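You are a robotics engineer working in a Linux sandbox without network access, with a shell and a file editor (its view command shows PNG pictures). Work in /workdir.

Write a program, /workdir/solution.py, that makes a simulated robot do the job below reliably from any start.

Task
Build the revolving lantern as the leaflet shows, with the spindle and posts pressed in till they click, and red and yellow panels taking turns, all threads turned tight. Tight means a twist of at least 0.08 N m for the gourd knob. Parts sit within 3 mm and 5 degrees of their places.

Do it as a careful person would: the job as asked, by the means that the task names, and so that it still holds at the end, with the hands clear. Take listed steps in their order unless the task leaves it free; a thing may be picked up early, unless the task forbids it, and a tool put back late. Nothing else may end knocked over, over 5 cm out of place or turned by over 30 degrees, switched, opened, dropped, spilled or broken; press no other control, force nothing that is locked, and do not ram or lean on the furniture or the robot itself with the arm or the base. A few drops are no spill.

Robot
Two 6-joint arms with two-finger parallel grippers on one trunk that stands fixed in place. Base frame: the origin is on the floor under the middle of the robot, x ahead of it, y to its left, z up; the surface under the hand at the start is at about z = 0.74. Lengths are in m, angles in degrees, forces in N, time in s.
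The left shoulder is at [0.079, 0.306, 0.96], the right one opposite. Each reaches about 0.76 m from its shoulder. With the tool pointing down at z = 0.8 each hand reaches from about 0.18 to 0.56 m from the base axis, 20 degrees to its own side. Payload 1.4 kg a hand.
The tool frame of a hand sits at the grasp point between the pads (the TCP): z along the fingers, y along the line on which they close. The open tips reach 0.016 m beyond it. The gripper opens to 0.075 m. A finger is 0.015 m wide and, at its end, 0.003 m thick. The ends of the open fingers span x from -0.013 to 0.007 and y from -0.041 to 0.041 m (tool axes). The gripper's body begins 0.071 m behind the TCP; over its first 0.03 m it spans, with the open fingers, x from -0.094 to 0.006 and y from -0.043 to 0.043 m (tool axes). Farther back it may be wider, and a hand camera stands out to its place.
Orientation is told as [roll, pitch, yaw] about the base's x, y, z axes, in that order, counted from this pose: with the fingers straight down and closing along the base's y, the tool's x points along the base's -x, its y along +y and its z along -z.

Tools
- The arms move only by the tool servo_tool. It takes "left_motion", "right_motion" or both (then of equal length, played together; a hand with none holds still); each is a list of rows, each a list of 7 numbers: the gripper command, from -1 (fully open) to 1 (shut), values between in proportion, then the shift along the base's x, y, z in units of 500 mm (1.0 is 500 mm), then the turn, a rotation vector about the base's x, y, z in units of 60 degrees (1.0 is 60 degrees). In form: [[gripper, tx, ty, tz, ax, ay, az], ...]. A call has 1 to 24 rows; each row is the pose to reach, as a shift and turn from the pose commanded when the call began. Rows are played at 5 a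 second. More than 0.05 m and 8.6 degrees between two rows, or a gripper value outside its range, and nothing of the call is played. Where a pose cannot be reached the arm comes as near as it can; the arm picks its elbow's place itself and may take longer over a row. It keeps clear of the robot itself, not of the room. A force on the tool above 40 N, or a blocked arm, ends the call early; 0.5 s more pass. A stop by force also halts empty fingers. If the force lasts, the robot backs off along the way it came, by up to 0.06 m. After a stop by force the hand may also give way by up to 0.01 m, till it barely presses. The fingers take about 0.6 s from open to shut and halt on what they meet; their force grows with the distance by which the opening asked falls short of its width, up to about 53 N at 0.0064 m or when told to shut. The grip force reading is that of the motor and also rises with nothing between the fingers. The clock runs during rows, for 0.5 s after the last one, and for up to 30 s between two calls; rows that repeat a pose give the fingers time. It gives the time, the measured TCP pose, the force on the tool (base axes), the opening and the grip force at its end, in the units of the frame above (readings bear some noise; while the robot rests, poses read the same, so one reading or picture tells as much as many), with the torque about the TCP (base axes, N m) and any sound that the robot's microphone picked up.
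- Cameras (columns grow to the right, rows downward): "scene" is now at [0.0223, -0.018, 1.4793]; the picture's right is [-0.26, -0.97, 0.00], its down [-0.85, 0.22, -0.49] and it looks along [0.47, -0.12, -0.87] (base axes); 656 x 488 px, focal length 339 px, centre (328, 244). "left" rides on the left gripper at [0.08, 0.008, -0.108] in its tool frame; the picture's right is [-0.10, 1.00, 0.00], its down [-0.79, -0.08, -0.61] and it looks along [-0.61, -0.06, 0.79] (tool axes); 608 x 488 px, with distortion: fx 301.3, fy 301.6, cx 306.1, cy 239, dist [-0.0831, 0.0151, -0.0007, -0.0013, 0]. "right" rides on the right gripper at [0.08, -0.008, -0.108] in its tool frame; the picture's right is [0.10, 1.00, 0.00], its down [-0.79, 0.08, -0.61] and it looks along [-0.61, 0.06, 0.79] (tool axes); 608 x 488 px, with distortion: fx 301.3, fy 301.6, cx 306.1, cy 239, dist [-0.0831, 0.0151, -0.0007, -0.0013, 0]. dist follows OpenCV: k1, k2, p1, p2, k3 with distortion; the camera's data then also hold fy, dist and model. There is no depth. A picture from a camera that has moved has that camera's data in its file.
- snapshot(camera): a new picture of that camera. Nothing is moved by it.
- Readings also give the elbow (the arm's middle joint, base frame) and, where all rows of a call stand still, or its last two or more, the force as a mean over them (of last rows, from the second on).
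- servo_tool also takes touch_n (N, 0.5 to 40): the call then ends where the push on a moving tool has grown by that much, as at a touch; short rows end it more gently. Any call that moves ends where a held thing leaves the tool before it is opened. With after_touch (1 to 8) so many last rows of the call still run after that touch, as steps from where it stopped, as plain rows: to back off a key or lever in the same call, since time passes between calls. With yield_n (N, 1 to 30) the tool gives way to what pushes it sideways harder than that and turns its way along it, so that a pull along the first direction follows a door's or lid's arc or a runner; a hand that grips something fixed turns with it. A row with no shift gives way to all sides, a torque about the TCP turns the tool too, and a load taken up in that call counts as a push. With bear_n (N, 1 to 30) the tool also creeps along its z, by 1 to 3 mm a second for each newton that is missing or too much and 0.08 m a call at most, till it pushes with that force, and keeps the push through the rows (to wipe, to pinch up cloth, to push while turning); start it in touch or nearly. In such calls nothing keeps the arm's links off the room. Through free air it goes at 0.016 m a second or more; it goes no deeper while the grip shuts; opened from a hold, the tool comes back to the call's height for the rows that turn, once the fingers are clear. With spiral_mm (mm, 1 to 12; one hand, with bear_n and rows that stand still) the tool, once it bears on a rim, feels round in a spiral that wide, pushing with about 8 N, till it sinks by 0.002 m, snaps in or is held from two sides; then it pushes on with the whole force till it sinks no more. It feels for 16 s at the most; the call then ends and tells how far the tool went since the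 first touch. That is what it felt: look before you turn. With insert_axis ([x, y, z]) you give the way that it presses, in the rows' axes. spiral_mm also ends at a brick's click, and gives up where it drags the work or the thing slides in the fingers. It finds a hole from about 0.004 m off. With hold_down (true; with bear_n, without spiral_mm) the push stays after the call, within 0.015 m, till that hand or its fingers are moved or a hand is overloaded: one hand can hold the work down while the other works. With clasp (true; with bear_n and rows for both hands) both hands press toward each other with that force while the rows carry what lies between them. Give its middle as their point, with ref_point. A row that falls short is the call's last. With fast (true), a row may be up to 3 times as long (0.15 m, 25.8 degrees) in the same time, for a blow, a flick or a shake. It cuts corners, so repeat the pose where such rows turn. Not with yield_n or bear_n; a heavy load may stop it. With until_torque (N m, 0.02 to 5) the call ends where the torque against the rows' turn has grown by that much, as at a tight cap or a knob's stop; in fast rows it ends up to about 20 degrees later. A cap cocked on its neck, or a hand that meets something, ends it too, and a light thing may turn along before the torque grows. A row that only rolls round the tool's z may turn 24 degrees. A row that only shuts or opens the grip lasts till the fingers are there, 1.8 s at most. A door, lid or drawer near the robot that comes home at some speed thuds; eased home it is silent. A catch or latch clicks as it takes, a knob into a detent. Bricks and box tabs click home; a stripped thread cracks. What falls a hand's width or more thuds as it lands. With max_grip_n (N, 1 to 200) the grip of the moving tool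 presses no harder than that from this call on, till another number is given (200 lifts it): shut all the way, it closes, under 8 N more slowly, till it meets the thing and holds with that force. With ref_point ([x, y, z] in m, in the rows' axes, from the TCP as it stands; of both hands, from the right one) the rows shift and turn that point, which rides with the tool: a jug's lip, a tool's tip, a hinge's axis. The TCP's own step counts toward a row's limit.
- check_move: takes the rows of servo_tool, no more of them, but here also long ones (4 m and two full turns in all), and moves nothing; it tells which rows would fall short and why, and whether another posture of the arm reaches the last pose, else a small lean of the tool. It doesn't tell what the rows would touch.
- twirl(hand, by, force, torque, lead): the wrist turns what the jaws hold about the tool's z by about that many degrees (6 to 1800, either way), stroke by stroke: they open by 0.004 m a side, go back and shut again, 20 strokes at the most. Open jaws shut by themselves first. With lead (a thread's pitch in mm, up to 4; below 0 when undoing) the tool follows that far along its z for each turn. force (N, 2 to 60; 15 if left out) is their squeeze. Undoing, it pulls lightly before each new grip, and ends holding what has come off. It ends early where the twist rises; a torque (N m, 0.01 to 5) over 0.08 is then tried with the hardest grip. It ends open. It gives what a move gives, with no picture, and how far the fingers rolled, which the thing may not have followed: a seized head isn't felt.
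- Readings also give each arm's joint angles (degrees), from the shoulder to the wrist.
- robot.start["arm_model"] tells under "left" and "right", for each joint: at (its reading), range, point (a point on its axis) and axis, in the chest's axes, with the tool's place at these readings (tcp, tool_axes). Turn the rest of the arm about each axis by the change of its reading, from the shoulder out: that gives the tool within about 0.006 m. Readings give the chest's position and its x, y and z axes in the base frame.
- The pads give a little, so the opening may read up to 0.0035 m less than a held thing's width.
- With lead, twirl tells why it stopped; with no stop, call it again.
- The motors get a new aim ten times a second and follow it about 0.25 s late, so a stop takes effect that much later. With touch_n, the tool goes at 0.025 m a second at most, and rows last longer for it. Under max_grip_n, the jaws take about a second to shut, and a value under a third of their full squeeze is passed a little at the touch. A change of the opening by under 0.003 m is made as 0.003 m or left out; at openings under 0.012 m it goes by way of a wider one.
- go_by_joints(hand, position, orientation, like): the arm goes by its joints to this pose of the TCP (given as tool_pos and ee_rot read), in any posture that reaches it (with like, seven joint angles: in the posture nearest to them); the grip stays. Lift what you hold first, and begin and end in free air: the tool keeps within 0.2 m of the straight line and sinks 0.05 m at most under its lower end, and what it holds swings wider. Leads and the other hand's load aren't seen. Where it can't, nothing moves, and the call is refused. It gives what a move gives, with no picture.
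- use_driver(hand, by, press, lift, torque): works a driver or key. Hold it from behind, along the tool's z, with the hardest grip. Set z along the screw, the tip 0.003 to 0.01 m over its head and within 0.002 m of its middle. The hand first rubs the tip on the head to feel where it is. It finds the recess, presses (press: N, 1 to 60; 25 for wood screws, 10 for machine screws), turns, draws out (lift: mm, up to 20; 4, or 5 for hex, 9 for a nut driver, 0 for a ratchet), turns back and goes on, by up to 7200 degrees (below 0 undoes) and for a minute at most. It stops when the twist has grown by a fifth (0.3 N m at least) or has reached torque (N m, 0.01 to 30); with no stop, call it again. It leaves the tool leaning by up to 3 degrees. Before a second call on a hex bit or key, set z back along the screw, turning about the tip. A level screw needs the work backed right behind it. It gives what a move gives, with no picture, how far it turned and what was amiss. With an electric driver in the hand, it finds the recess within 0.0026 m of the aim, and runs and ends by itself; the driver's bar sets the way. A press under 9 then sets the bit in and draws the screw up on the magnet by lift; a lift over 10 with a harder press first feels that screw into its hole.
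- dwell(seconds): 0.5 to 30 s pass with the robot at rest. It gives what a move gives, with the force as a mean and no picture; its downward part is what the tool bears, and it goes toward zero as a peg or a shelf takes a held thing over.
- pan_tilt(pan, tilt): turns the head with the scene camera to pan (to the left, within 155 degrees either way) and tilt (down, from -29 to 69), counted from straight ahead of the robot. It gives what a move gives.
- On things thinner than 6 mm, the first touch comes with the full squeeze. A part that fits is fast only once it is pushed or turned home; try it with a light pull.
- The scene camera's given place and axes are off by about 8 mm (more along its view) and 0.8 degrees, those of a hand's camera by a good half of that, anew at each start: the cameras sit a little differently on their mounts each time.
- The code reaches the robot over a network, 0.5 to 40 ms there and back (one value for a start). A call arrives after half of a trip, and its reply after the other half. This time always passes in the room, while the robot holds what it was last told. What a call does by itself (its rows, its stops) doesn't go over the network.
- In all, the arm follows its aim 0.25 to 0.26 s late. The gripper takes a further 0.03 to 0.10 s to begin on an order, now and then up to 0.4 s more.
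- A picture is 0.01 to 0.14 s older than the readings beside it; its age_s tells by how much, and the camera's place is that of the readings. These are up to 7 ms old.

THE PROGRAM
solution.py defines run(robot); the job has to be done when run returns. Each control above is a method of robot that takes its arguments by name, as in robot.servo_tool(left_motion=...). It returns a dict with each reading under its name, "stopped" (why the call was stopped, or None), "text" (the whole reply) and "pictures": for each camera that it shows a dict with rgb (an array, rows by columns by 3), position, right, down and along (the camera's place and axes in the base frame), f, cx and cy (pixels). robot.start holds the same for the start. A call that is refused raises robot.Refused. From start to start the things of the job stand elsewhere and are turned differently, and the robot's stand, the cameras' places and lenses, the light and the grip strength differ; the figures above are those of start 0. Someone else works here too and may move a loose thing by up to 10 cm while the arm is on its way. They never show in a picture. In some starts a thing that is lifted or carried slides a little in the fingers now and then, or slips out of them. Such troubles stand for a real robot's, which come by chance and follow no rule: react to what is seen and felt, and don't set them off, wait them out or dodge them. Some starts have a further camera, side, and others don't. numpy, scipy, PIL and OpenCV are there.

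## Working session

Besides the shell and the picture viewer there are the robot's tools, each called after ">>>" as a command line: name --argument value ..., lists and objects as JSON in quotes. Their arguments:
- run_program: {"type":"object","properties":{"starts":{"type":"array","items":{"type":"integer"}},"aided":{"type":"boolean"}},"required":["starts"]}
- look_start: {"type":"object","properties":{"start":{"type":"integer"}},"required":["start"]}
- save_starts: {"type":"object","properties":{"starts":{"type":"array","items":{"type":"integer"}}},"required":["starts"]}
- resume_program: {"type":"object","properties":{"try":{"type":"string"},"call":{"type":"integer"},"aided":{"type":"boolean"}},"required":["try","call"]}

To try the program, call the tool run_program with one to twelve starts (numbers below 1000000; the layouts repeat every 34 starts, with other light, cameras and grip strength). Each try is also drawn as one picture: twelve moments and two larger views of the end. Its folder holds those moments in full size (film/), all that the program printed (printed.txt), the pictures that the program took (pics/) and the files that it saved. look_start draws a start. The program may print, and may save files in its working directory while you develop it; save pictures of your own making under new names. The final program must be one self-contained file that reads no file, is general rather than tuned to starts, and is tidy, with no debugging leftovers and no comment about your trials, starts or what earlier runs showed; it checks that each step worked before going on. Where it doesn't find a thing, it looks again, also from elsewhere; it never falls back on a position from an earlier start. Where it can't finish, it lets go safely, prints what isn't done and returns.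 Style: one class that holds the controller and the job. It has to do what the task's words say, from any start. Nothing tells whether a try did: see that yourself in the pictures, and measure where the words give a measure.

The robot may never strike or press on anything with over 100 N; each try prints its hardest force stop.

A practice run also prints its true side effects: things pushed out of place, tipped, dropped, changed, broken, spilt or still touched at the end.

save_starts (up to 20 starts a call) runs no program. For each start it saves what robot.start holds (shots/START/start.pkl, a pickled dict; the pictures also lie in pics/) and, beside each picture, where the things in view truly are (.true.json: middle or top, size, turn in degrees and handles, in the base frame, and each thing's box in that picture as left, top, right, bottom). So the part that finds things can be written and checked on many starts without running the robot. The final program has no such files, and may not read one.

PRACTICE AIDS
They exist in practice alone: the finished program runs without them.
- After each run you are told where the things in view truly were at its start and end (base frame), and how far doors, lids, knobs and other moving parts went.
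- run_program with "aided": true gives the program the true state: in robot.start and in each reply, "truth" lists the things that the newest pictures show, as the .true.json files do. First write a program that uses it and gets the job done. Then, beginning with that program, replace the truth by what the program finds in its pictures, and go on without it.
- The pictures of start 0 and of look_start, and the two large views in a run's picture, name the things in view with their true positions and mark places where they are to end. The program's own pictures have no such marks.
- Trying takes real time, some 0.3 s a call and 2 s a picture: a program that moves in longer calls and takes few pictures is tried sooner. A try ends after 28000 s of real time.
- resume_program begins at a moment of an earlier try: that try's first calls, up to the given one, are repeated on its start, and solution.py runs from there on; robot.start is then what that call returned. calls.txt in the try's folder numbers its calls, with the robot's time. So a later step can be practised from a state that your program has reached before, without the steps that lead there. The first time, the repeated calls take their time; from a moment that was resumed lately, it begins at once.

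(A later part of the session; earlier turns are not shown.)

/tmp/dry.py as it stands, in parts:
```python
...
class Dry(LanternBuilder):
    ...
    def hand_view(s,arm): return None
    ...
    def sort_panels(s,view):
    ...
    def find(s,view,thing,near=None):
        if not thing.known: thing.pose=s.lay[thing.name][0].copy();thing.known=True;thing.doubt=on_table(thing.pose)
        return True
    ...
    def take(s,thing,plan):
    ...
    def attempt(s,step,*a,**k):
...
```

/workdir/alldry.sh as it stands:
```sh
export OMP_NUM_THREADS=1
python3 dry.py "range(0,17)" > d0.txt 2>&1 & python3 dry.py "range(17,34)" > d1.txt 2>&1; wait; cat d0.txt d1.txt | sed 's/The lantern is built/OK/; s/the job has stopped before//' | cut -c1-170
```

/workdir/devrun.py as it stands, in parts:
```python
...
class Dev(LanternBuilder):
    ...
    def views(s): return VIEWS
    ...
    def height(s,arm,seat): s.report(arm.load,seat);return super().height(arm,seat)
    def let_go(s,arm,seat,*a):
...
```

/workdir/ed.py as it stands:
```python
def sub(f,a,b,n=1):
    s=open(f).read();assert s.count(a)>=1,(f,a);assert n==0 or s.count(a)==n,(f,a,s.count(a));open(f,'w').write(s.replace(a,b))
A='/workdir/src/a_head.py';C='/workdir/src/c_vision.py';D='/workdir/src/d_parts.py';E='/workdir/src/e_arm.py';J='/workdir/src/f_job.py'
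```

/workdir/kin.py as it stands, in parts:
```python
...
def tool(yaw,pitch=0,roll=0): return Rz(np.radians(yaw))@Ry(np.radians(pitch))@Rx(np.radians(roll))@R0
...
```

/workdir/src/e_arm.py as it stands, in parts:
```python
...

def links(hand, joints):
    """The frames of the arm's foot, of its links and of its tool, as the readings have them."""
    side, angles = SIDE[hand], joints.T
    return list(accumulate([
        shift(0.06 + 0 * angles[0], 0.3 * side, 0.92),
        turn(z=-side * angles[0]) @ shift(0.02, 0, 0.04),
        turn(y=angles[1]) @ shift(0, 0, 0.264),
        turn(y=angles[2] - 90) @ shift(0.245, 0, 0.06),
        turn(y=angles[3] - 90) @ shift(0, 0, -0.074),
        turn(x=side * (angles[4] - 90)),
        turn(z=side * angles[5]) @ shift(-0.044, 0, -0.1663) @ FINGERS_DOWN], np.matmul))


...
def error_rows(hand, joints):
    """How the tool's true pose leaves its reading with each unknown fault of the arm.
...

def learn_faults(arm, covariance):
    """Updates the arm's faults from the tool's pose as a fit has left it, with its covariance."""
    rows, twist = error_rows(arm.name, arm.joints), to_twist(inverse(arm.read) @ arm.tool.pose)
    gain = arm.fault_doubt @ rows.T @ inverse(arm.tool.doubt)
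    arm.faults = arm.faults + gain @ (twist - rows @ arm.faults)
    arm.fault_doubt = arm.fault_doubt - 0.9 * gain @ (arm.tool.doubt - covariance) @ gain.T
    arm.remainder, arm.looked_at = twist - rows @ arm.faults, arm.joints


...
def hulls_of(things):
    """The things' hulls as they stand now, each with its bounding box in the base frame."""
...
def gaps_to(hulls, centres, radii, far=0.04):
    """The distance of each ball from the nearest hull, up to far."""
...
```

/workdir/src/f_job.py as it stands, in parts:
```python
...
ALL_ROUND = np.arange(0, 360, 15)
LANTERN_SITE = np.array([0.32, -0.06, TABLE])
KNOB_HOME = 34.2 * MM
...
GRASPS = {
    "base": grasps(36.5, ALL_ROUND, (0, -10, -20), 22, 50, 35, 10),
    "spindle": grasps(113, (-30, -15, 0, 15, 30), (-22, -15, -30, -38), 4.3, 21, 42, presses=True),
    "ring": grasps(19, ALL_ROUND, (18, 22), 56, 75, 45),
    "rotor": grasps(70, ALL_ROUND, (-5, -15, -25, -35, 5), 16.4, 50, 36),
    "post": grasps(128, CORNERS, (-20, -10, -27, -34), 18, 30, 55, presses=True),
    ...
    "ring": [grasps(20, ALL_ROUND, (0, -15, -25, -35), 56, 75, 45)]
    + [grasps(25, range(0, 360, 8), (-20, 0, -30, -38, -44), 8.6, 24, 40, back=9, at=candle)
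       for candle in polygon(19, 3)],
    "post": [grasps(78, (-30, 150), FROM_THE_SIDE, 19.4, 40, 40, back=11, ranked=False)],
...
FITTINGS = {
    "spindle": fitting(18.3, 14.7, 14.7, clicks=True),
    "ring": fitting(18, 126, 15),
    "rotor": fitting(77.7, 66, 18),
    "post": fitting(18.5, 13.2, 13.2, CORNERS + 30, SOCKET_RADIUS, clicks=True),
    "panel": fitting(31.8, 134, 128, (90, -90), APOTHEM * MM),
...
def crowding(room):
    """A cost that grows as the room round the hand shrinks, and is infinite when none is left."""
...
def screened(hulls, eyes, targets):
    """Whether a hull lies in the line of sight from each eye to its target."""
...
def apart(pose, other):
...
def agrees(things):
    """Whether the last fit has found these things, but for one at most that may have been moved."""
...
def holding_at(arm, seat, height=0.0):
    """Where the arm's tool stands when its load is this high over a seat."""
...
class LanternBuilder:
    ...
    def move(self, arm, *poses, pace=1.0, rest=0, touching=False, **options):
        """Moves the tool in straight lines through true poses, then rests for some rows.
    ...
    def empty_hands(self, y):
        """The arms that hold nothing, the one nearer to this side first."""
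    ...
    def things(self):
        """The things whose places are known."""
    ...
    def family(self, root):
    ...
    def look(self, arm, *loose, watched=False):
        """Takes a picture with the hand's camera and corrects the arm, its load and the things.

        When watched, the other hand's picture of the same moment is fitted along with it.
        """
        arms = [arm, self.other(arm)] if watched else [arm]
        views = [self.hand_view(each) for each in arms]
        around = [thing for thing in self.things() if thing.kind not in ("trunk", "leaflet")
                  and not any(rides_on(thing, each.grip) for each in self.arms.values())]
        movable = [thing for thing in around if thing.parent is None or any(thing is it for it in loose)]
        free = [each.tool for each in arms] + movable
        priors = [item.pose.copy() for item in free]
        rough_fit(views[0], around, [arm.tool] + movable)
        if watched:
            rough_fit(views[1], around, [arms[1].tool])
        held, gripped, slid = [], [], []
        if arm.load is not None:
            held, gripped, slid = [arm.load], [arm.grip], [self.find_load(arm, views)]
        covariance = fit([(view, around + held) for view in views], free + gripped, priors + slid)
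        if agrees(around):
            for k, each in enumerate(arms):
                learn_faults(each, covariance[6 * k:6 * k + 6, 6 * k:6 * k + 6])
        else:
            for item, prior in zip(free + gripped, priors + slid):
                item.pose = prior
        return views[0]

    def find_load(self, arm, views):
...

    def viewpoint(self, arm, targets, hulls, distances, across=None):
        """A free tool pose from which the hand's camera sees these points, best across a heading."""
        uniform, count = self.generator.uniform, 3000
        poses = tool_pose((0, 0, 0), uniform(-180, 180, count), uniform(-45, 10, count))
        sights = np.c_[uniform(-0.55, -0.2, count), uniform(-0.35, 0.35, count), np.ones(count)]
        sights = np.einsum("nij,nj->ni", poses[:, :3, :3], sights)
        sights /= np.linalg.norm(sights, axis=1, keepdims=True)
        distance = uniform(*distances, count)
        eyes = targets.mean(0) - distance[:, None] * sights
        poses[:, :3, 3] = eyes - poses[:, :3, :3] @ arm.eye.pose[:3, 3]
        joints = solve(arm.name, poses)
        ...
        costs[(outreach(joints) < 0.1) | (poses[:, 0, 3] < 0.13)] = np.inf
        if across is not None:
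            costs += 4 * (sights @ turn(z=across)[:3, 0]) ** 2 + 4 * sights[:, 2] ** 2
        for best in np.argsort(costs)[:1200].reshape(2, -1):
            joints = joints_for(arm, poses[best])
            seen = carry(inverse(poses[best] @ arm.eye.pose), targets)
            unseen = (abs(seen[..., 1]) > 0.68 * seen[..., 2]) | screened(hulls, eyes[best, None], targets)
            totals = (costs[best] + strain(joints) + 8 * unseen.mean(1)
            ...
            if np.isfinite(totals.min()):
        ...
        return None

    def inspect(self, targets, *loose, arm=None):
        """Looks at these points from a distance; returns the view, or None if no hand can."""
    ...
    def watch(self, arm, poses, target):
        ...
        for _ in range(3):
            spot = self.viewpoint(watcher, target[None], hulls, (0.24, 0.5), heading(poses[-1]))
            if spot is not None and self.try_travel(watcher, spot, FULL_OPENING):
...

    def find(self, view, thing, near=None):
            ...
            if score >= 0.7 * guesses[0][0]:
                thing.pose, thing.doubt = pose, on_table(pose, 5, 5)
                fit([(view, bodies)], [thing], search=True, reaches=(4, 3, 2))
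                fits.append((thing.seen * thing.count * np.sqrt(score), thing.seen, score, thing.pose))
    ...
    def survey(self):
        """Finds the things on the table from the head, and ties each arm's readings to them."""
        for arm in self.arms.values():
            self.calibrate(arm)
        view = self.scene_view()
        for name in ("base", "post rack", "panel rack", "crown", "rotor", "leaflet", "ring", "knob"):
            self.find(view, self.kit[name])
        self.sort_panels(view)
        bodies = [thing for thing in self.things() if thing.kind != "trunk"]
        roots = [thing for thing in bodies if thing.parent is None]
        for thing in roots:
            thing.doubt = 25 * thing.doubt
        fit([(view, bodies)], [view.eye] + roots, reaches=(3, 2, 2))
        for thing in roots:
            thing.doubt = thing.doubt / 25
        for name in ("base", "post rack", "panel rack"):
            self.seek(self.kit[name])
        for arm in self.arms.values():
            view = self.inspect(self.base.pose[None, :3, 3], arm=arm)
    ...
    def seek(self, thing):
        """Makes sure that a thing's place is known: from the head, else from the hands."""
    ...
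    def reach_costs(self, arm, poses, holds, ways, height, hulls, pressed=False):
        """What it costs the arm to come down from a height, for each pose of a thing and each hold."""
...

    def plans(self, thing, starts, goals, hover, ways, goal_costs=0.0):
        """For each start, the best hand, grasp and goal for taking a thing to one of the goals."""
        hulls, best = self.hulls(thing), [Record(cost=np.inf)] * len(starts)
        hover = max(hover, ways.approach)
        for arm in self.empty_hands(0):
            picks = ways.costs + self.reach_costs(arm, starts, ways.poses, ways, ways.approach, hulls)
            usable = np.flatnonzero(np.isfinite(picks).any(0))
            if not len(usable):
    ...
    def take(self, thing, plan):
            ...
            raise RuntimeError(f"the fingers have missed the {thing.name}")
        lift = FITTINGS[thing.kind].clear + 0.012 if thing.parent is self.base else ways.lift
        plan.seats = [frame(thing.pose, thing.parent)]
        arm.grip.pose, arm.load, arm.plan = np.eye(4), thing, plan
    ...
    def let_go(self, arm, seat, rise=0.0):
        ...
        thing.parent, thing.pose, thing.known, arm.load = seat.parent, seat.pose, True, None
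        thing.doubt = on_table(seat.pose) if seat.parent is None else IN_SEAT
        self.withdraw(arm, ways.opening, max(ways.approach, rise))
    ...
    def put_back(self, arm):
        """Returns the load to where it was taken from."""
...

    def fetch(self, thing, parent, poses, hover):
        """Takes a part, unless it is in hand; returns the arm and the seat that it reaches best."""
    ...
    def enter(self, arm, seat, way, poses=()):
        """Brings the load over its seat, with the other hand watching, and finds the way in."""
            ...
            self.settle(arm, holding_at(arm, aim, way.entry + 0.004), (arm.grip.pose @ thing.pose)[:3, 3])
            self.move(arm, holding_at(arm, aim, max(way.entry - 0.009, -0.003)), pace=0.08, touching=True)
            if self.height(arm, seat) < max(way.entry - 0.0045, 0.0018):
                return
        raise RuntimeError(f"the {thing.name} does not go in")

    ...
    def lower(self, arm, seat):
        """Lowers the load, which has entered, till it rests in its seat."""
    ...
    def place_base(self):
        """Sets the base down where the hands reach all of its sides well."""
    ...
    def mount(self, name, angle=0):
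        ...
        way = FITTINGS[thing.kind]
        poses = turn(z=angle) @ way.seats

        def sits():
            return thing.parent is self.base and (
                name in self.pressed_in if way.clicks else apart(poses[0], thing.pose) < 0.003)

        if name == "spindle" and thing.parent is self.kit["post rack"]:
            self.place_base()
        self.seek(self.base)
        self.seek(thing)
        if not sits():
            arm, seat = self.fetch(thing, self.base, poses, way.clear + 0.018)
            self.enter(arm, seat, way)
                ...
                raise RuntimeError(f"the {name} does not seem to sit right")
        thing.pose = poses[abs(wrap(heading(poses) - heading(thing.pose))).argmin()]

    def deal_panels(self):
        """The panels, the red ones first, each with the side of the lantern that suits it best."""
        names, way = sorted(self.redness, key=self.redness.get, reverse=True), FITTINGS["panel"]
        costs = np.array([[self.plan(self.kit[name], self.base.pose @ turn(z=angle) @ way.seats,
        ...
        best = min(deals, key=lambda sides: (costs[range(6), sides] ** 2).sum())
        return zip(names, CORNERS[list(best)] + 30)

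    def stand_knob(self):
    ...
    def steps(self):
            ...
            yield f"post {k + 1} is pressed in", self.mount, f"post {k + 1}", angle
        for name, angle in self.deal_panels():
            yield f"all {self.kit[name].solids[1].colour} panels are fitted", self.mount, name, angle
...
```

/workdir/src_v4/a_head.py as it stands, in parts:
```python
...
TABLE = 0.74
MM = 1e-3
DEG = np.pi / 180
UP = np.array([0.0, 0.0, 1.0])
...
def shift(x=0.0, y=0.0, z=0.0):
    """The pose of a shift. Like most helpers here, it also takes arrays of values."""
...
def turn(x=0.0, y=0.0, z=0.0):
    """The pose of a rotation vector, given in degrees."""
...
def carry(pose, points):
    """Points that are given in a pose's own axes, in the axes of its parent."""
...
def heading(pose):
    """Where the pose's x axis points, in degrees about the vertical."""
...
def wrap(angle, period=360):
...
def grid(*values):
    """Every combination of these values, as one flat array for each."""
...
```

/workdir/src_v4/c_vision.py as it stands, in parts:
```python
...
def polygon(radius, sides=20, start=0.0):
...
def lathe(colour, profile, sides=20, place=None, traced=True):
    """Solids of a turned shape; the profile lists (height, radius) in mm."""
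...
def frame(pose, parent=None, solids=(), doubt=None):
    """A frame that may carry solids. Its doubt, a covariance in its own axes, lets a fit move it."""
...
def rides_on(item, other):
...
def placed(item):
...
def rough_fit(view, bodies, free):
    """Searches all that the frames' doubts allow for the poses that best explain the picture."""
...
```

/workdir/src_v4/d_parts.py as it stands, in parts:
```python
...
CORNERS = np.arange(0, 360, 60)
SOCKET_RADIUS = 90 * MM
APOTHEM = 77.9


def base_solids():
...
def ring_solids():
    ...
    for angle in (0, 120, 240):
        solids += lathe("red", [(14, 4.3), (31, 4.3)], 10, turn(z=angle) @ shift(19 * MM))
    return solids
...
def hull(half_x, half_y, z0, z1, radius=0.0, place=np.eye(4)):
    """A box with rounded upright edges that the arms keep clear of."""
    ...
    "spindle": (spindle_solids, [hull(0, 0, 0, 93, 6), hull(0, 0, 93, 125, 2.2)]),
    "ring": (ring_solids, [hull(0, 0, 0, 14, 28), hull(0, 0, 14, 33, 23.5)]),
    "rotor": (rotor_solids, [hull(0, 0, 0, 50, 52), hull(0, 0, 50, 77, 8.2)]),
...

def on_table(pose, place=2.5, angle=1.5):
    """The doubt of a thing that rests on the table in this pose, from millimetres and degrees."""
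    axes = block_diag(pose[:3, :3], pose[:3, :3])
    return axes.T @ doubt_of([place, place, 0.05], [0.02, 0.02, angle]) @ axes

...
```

View /workdir/v/m.png

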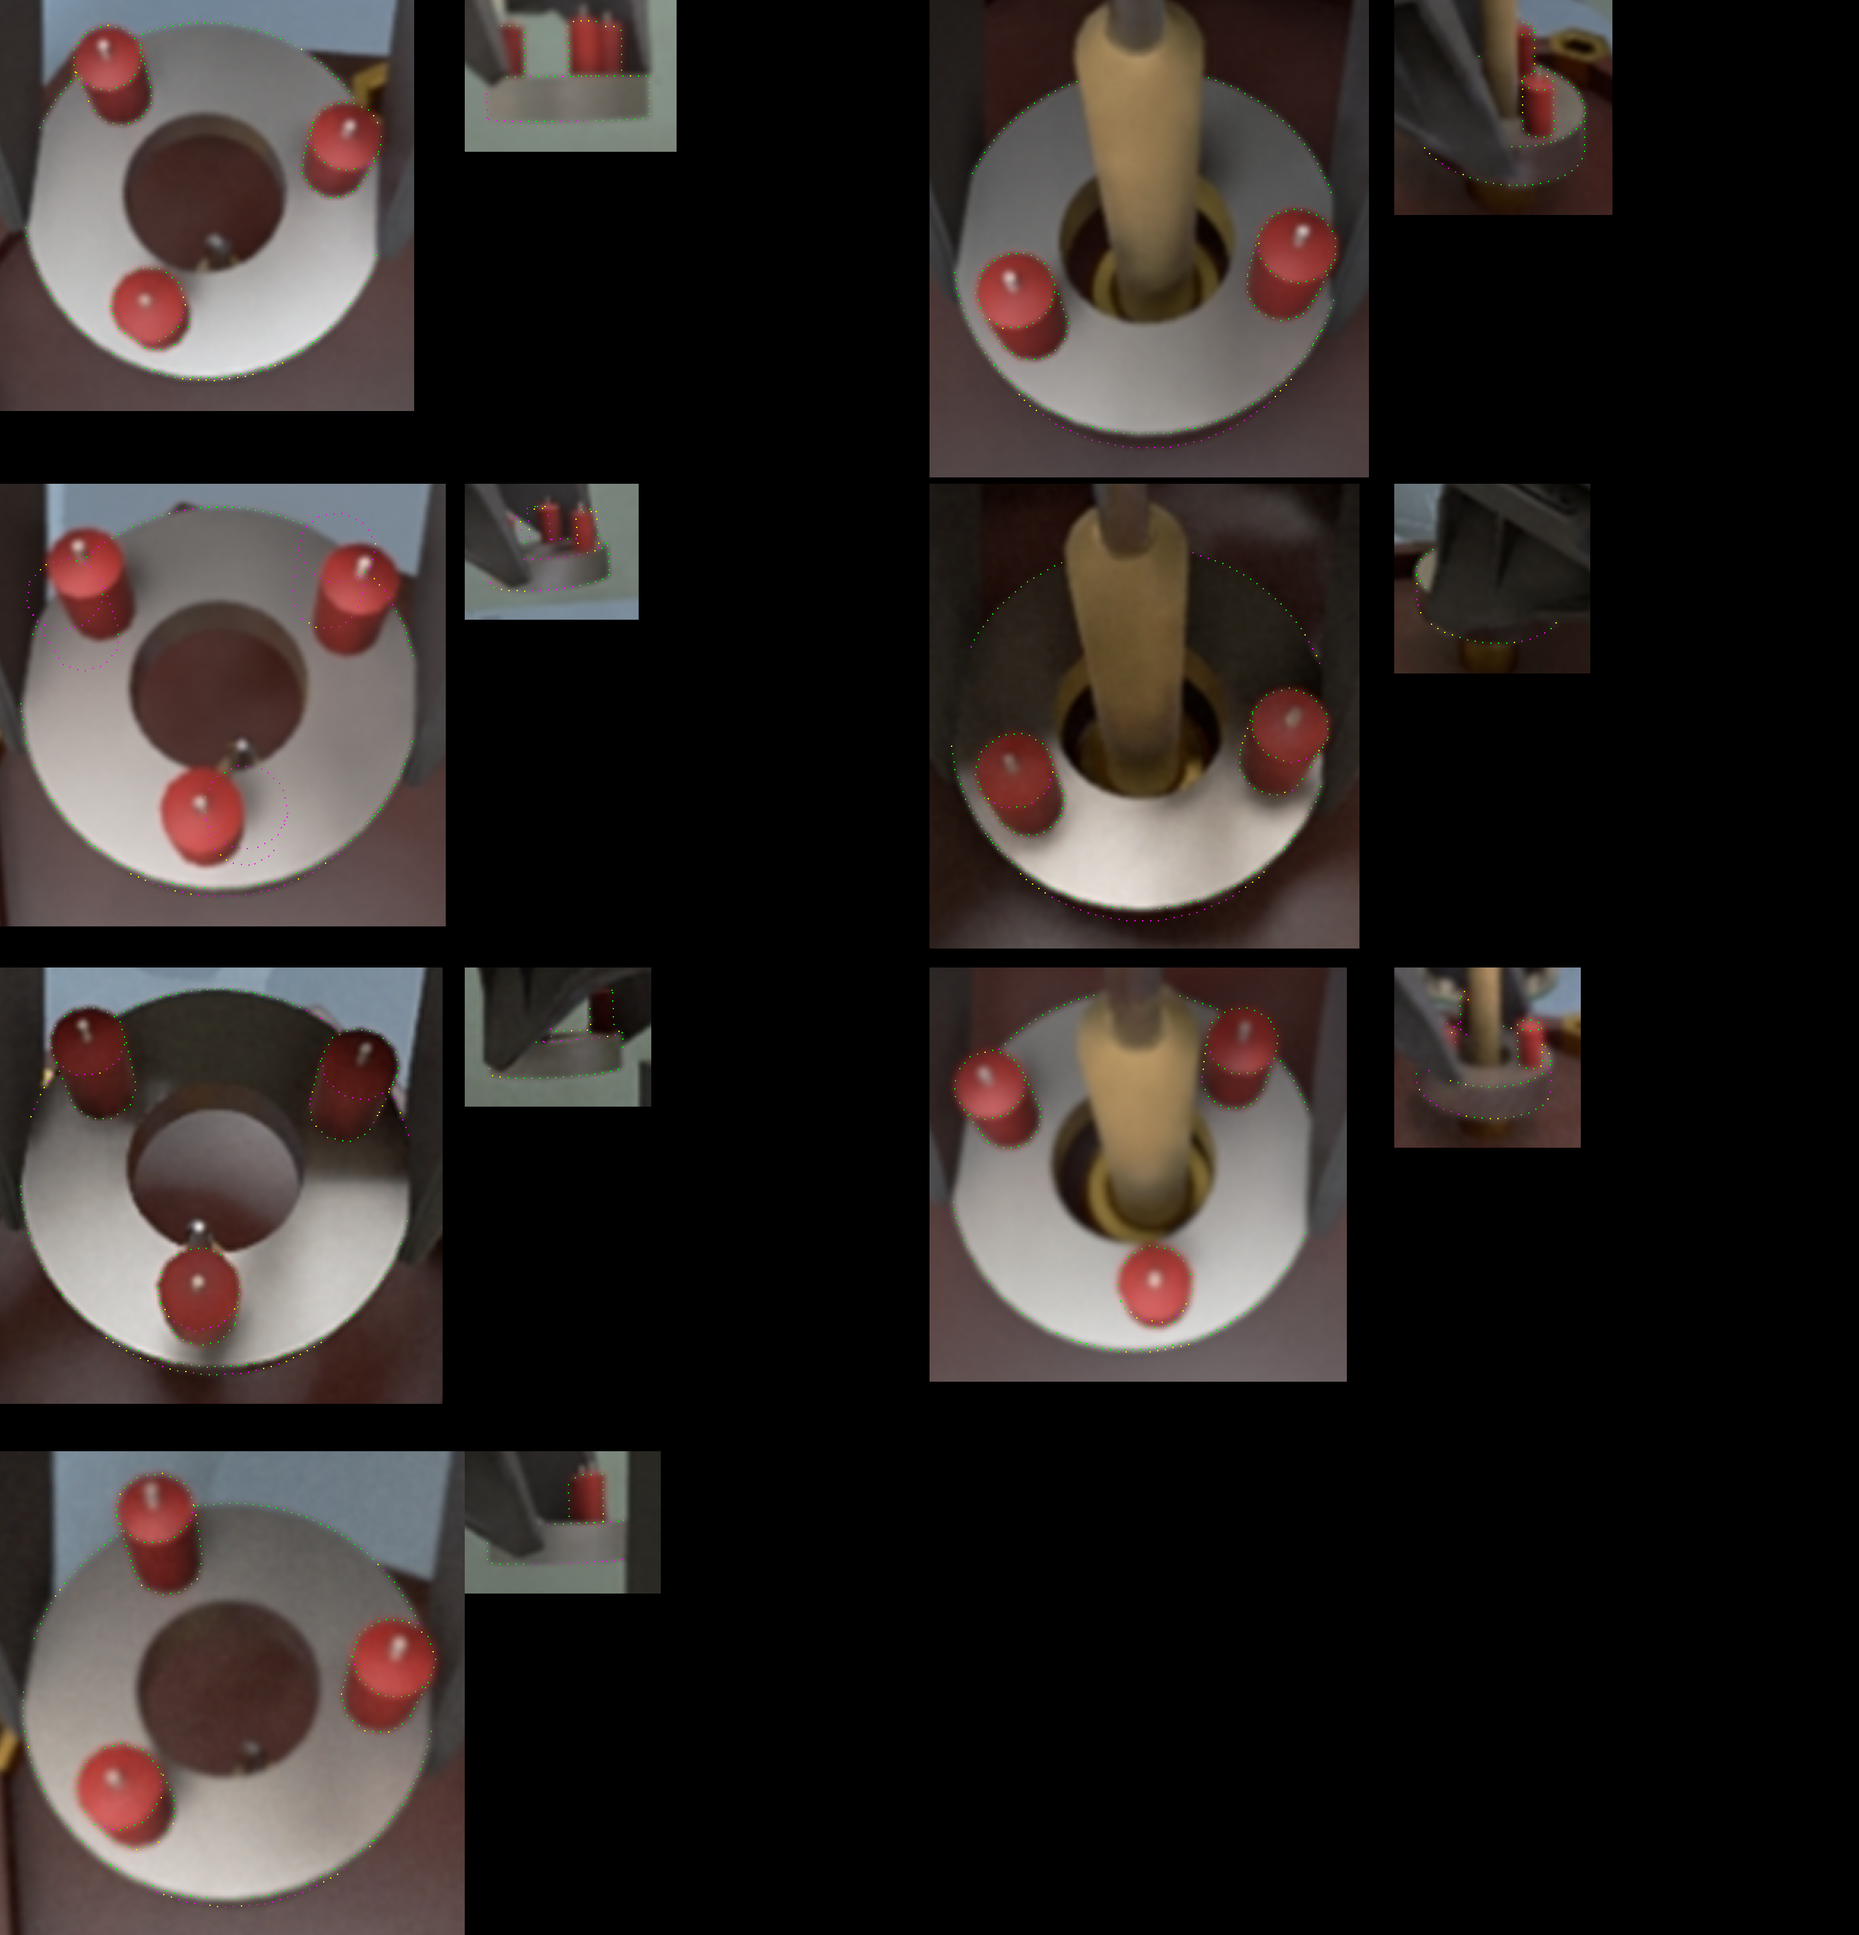

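```bash
cd /workdir && python3 - <<'EOF'
from ed import *
# ring model
sub(D,'''lathe("red", [(14, 4.3), (31, 4.3)], 10, turn(z=angle) @ shift(19 * MM))''','''lathe("red", [(14, 5), (31.3, 5)], 10, turn(z=angle) @ shift(CANDLE_RADIUS * MM))''')
sub(D,'''APOTHEM = 77.9
''','''APOTHEM = 77.9
CANDLE_RADIUS = 20.5
''')
sub(D,'hull(0, 0, 14, 33, 23.5)','hull(0, 0, 14, 34, 25.5)')
sub(J,'''8.6, 24, 40, back=9, at=candle)
       for candle in polygon(19, 3)],''','''10, 24, 40, back=9, at=candle)
       for candle in polygon(CANDLE_RADIUS, 3)],''')
sub(D,'''def on_table(pose, place=2.5, angle=1.5):
    """The doubt of a thing that rests on the table in this pose, from millimetres and degrees."""
    axes = block_diag(pose[:3, :3], pose[:3, :3])
''','''def on_table(thing, place=2.5, angle=1.5):
    """The doubt of a thing that rests on the table, from mm and degrees; a small one's turn is less sure."""
    axes = block_diag(thing.pose[:3, :3], thing.pose[:3, :3])
    angle *= max(1, 0.12 / np.linalg.norm(thing.skin, axis=1).max())
''')
sub(J,'''                thing.pose, thing.doubt = pose, on_table(pose, 5, 5)
''','''                thing.pose = pose
                thing.doubt = on_table(thing, 5, 5)
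''')
sub(J,'on_table(thing.pose)','on_table(thing)')
sub(J,'on_table(seat.pose)','on_table(thing)')
sub('dry.py','on_table(thing.pose)','on_table(thing)')
# look with play
sub(J,'''        views = [self.hand_view(each) for each in arms]
        around = [thing for thing in self.things() if thing.kind not in ("trunk", "leaflet")
                  and not any(rides_on(thing, each.grip) for each in self.arms.values())]
''','''        views = [self.hand_view(each) for each in arms]
        if not self.explain(arms, views, loose):
            for each in arms:
                each.tool.doubt = each.tool.doubt + play_of(each)
            self.explain(arms, views, loose)
        return views[0]

    def explain(self, arms, views, loose):
        """Fits the arms and the things to their views; keeps the fit, and says so, if it agrees with them."""
        arm = arms[0]
        around = [thing for thing in self.things() if thing.kind not in ("trunk", "leaflet")
                  and not any(rides_on(thing, each.grip) for each in self.arms.values())]
''')
sub(J,'''        if watched:
            rough_fit(views[1], around, [arms[1].tool])
''','''        for watcher, view in zip(arms[1:], views[1:]):
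            rough_fit(view, around, [watcher.tool])
''')
sub(J,'''                item.pose = prior
        return views[0]
''','''                item.pose = prior
        return agrees(around)
''')
sub(E,'''def learn_faults(''','''def play_of(arm):
    """The further doubt of the tool's pose if the joints have fallen through their backlash."""
    rows = error_rows(arm.name, arm.joints)[:, :6]
    return 0.4 * rows @ rows.T


def learn_faults(''')
# entering
sub(J,'''            self.move(arm, holding_at(arm, aim, max(way.entry - 0.009, -0.003)), pace=0.08, touching=True)
            if self.height(arm, seat) < max(way.entry - 0.0045, 0.0018):
                return
''','''            for depth in (0.009, 0.013):
                self.move(arm, holding_at(arm, aim, max(way.entry - depth, -0.003)), pace=0.08, touching=True)
                if self.height(arm, seat) < max(way.entry - 0.0045, 0.0018):
                    return
''')
# watcher
sub(J,'''    def viewpoint(self, arm, targets, hulls, distances, across=None):
        """A free tool pose from which the hand's camera sees these points, best across a heading."""
        uniform, count = self.generator.uniform, 3000
''','''    def viewpoint(self, arm, targets, hulls, distances, worker=None):
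        """A free tool pose from which the hand's camera sees these points.

        If the other hand is to work there at a pose, the view goes past it, best from the side.
        """
        uniform, count, screens = self.generator.uniform, 3000, self.hulls()
''')
sub(J,'''        if across is not None:
            costs += 4 * (sights @ turn(z=across)[:3, 0]) ** 2 + 4 * sights[:, 2] ** 2
''','''        if worker is not None:
            costs += 4 * (sights @ turn(z=heading(worker))[:3, 0]) ** 2 + 4 * sights[:, 2] ** 2
            screens += hulls_of([Record(parent=None, pose=worker, hulls=[HAND_HULL])])
''')
sub(J,'screened(hulls, eyes[best, None], targets)','screened(screens, eyes[best, None], targets)')
sub(J,'(0.24, 0.5), heading(poses[-1]))','(0.24, 0.5), poses[-1])')
sub(E,'''

def links(hand''','''HAND_HULL = hull(60, 55, -190, -35, 0, shift(-44 * MM))


def links(hand''')
# lifts
sub(J,'''    def plans(self, thing, starts, goals, hover, ways, goal_costs=0.0):
        """For each start, the best hand, grasp and goal for taking a thing to one of the goals."""
        hulls, best = self.hulls(thing), [Record(cost=np.inf)] * len(starts)
        hover = max(hover, ways.approach)
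        for arm in self.empty_hands(0):
            picks = ways.costs + self.reach_costs(arm, starts, ways.poses, ways, ways.approach, hulls)
''','''    def lift_for(self, thing, pose, ways):
        """How high a thing has to be lifted from this pose to come free."""
        in_lantern = thing is not self.base and np.hypot(*(pose - placed(self.base))[:2, 3]) < 0.1
        return FITTINGS[thing.kind].clear + 0.012 if in_lantern else ways.lift

    def plans(self, thing, starts, goals, hover, ways, goal_costs=0.0):
        """For each start, the best hand, grasp and goal for taking a thing to one of the goals."""
        hulls, best = self.hulls(thing), [Record(cost=np.inf)] * len(starts)
        rise, hover = np.maximum([self.lift_for(thing, starts[0], ways), hover], ways.approach)
        for arm in self.empty_hands(0):
            picks = ways.costs + self.reach_costs(arm, starts, ways.poses, ways, rise, hulls)
''')
sub(J,'''        lift = FITTINGS[thing.kind].clear + 0.012 if thing.parent is self.base else ways.lift
''','''        lift = self.lift_for(thing, placed(thing), ways)
''')
sub(J,'''    def fetch(self, thing''','''    def free_hands(self):
        for arm in self.arms.values():
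            if arm.load is not None:
                self.put_back(arm)

    def hand_over(self, thing, poses, angles):
        """Leaves a part in a free place of the lantern, if the other hand does better from there."""
        way, ways, base = FITTINGS[thing.kind], GRASPS[thing.kind], self.base
        goals, hover = base.pose @ poses, way.clear + 0.018
        direct = self.plan(thing, goals, hover, ways).cost
        stops = np.concatenate([turn(z=angle) @ way.seats for angle in angles])
        for part in self.family(base)[1:]:
            stops = stops[apart(stops, part.pose) > 0.015]
        if direct > 12:
            onward = np.array([each.cost for each in self.plans(thing, base.pose @ stops, goals, hover, ways)])
            plan = self.plan(thing, base.pose @ stops, hover, ways, onward)
            if plan.cost < direct - 3:
                seat = frame(stops[plan.goal], base)
                self.take(thing, plan)
                self.enter(plan.arm, seat, way)
                if not way.clicks:
                    self.lower(plan.arm, seat)
                self.let_go(plan.arm, seat)

    def fetch(self, thing''')
sub(J,'''        for arm in self.arms.values():
            if arm.load is base:
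                self.put_back(arm)
        self.seek(base)
        x, y, yaw = grid(np.arange(0.3, 0.46, 0.01), np.arange(-0.2, 0.11, 0.01),
                         heading(base.pose) + np.arange(-30, 31, 6))
        sites = np.r_[[base.pose], shift(x, y, TABLE) @ turn(z=yaw)]
        x, y = sites[:, :2, 3].T
        costs = (((np.hypot(x - 0.06, y + 0.3) - 0.35).clip(0) / 0.02) ** 2 + ((0.3 - x).clip(0) / 0.015) ** 2
                 + ((np.hypot(x - 0.06, y - 0.3) - 0.44).clip(0) / 0.03) ** 2
                 + (wrap(heading(sites) - np.arctan2(y + 0.3, x - 0.06) / DEG, 60) / 15) ** 2
                 + crowding(gaps_to(self.hulls(base), sites[:, :3, 3] + 0.02 * UP, 0.118))
                 + 5 * apart(sites, base.pose))
        if costs[0] > costs.min() + 1.5:
            best = np.argsort(costs)[:6]
''','''        if base.parent is not None:
            self.free_hands()
        x, y = np.c_[base.pose[:2, 3], grid(np.arange(0.3, 0.46, 0.01), np.arange(-0.2, 0.11, 0.01))]
        skews = wrap(np.arctan2(y + 0.3, x - 0.06) / DEG - heading(base.pose), 60)
        sites = shift(x, y, TABLE) @ turn(z=heading(base.pose) + skews)
        costs = ((apart(sites, shift(*LANTERN_SITE)) / 0.022) ** 2
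                 + crowding(gaps_to(self.hulls(base), sites[:, :3, 3] + 0.02 * UP, 0.118)))
        if costs[0] + (skews[0] / 3) ** 2 > costs.min() + 1.5:
            self.free_hands()
            best = np.argsort(costs)[:6]
''')
sub(J,'LANTERN_SITE = np.array([0.32, -0.06, TABLE])','LANTERN_SITE = np.array([0.316, -0.048, TABLE])')
sub(J,'''        poses = turn(z=angle) @ way.seats

        def sits():
            return thing.parent is self.base and (
                name in self.pressed_in if way.clicks else apart(poses[0], thing.pose) < 0.003)

        if name == "spindle" and thing.parent is self.kit["post rack"]:
            self.place_base()
        self.seek(self.base)
        self.seek(thing)
        if not sits():
''','''        poses, middle = turn(z=angle) @ way.seats, shift(z=thing.skin[:, 2].mean())

        def sits():
            return thing.parent is self.base and (
                name in self.pressed_in if way.clicks else apart(poses[0] @ middle, thing.pose @ middle) < 0.003)

        self.seek(self.base)
        self.seek(thing)
        if name == "spindle" and thing.parent is not self.base:
            self.place_base()
        if thing.kind in ("post", "panel") and thing.parent is self.kit[thing.kind + " rack"]:
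            self.hand_over(thing, poses, angle + CORNERS)
        if not sits():
''')
sub(J,'''        """The panels, the red ones first, each with the side of the lantern that suits it best."""
''','''        """The panels, each with the side of the lantern that suits it best: red ones first, hard ones early."""
''')
sub(J,'''        return zip(names, CORNERS[list(best)] + 30)
''','''        order = sorted(range(6), key=lambda k: (k // 3, -costs[k, best[k]]))
        return [(names[k], CORNERS[best[k]] + 30) for k in order]
''')
sub(J,'''        for arm in self.arms.values():
            if arm.load is knob:
                self.put_back(arm)
        self.seek(knob)
''','''        self.free_hands()
        self.seek(knob)
''')
sub(J,'''    def deal_panels(self):''','''    def study_panels(self):
        """Takes a closer look at the colours of the panels, and at how each leans in the rack."""
        panels = [self.kit[name] for name in self.redness]
        view = self.inspect(np.array([carry(placed(panel), 0.1 * UP) for panel in panels]), *panels)
        if view is not None:
            self.sort_panels(view)

    def deal_panels(self):''')
sub(J,'''        for name, angle in self.deal_panels():''','''        self.attempt(self.study_panels, tries=2)
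        for name, angle in self.deal_panels():''')
EOF
F=1 bash alldry.sh
```

```text
0 OK. sim 592 cpu 7 calls 338 base [310. -60. -16.] ba:r1 ri:r8 pa1:r5 pa3:r5 kn:r4 kn:r2
1 OK. sim 612 cpu 8 calls 352 base [320. -50. -16.] kn:r9 kn:r3 ba:r0 ri:r8 pa2:r4 pa3:r4 kn:r2
2 OK. sim 626 cpu 7 calls 366 base [320. -50.  44.] ba:r0 ri:r8 pa2:r5 pa6:r6 kn:r7 kn:r3 kn:r4
      TROUBLE () no hand can bring the knob to its place ['stand_knob', 'prepare']
3 OK. sim 573 cpu 7 calls 324 base [305. -63. -14.] ri:r8 pa5:r4 pa4:r4 kn:r4 kn:r2
4 OK. sim 595 cpu 7 calls 339 base [320. -50. -16.] ba:r0 ri:r8 pa2:r4 pa3:r5 kn:r3 kn:r2
5 OK. sim 614 cpu 8 calls 353 base [320. -50. -16.] ba:r0 ri:r7 pa2:r4 kn:r7 kn:r3 kn:r2
6 OK. sim 603 cpu 7 calls 352 base [330. -60. -18.] ba:r1 ri:r8 pa2:r5 pa3:r5 kn:r6 kn:r3 kn:r3
7 OK. sim 608 cpu 7 calls 351 base [320. -50. -16.] ba:r0 ri:r7 kn:r7 kn:r3 kn:r2
8 OK. sim 618 cpu 7 calls 364 base [320. -50. -16.] ba:r0 ri:r8 pa1:r5 pa3:r6 kn:r7 kn:r3 kn:r4
9 OK. sim 586 cpu 7 calls 337 base [320. -70. -18.] ba:r1 ri:r7 pa1:r5 pa3:r5 kn:r5 kn:r3
10 OK. sim 603 cpu 6 calls 351 base [320. -50.  44.] ba:r1 ri:r7 pa5:r4 pa4:r4 kn:r7 kn:r3 kn:r2
11 OK. sim 616 cpu 7 calls 353 base [320. -50. -16.] ba:r0 ri:r8 pa5:r4 kn:r7 kn:r3 kn:r2
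12 OK. sim 598 cpu 8 calls 339 base [340. -90. -23.] ba:r6 ri:r7 kn:r4 kn:r2
13 OK. sim 598 cpu 7 calls 345 base [320. -50. -16.] ba:r0 ri:r8 pa5:r5 pa4:r5 kn:r3 kn:r3
14 OK. sim 615 cpu 9 calls 353 base [320. -50. -16.] ba:r0 ri:r7 ri:r7 pa3:r4 kn:r3 kn:r2
15 OK. sim 595 cpu 7 calls 339 base [320. -60. -17.] ba:r1 ri:r8 kn:r3 kn:r2
16 OK. sim 607 cpu 8 calls 352 base [320. -50. -16.] ba:r0 ri:r7 kn:r8 kn:r3 kn:r2
17 OK. sim 609 cpu 9 calls 353 base [320. -50.  44.] ba:r0 ri:r9 pa3:r4 kn:r6 kn:r3 kn:r2
18 OK. sim 593 cpu 9 calls 351 base [320. -40. -15.] ba:r0 ri:r7 pa2:r4 pa3:r4 kn:r6 kn:r3 kn:r2
19 OK. sim 590 cpu 8 calls 340 base [ 310. -100.  -21.] ba:r7 ri:r7 pa3:r4 kn:r4 kn:r2
20 OK. sim 610 cpu 8 calls 353 base [320. -50. -16.] ba:r0 ri:r8 pa1:r4 pa3:r5 kn:r6 kn:r3 kn:r2
      TROUBLE () no hand can bring the knob to its place ['stand_knob', 'prepare']
21 OK. sim 639 cpu 8 calls 367 base [320. -50. -16.] kn:r6 kn:r3 ba:l0 ri:r8 ri:r7 pa5:r4 pa6:r5 kn:r2
22 OK. sim 596 cpu 8 calls 339 base [320. -50. -16.] ba:r0 ri:r7 pa4:r4 kn:r3 kn:r2
23 OK. sim 626 cpu 9 calls 355 base [320. -50. -16.] ba:r0 ri:r8 ri:r7 pa3:r4 kn:r3 kn:r2
24 OK. sim 629 cpu 8 calls 361 base [320. -50. -16.] ba:r0 ri:r13 ri:r8 pa1:r6 pa4:r5 kn:r3 kn:r3
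25 Not done:  the knob is screwed tight; the la sim 489 cpu 6 calls 297 base [310. -50. -15.] ba:r0 ri:r8 pa2:r6 pa6:r6 kn:r8 kn:r3
      TROUBLE () no hand can bring the knob to its place ['start_knob', 'fetch', 'prepare']
26 OK. sim 628 cpu 7 calls 366 base [320. -50. -16.] ba:r0 ri:r7 ri:r7 pa5:r4 pa4:r4 kn:r6 kn:r3 kn:r2
27 OK. sim 618 cpu 7 calls 353 base [320. -50. -16.] ba:r0 ri:r7 pa4:r4 kn:r9 kn:r3 kn:r2
28 OK. sim 607 cpu 7 calls 352 base [320. -50. -16.] ba:r0 ri:r7 kn:r7 kn:r3 kn:r2
29 OK. sim 615 cpu 7 calls 353 base [320. -50. -16.] ba:r0 ri:r8 pa2:r5 kn:r6 kn:r3 kn:r2
30 OK. sim 626 cpu 8 calls 353 base [320. -50.  44.] ba:l0 ri:r12 ri:r7 pa5:r4 kn:r3 kn:r2
31 OK. sim 602 cpu 7 calls 351 base [320. -50. -16.] ba:r0 ri:r8 pa2:r4 pa3:r4 kn:r6 kn:r3 kn:r2
32 OK. sim 608 cpu 7 calls 354 base [320. -50.  44.] kn:r8 kn:r3 ba:l0 ri:r8 pa1:r4 pa3:r5 kn:r2
33 OK. sim 581 cpu 9 calls 337 base [320. -50.  44.] ba:r0 ri:r7 kn:r3 kn:r2
```

```bash
cd /workdir && ls && wc -l src/*.py && cat solution.py && nproc && df -h /workdir | tail -1
```

```text
__pycache__
alldry.sh
cal.pkl
d0.txt
d1.txt
dev.py
devrun.py
dry.py
ed.py
finger.pkl
finger2.pkl
k1.py
kin.py
layouts.pkl
lm.py
mklay.py
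mont.py
mounts.pkl
parts.pkl
pics
runs
shots
show.py
solution.py
src
src_old
src_v1
src_v2
src_v3
src_v4
start0
t1.py
t10.py
t11.py
t12.py
t13.py
t14.py
t15.py
t16.py
t17.py
t18.py
t19.py
t2.py
t20.py
t21.py
t22.py
t23.py
t24.py
t25.py
t26.py
t27.py
t28.py
t29.py
t3.py
t30.py
t31.py
t32.py
t33.py
t34.py
t35.py
t36.py
t37.py
t38.py
t39.py
t4.py
t40.py
t41.py
t42.py
t43.py
t44.py
t45.py
t46.py
t5.py
t6.py
t7.py
t8.py
t9.py
top.log
v
vdev.py
zoom.py
  111 src/a_head.py
  455 src/c_vision.py
  137 src/d_parts.py
  310 src/e_arm.py
  985 src/f_job.py
 1998 total
exec(open('/workdir/devrun.py').read())
@guarded
def run(robot): Dev.make(robot).build()
2
/dev/vda        252G  7.2G   74G   9% /
```

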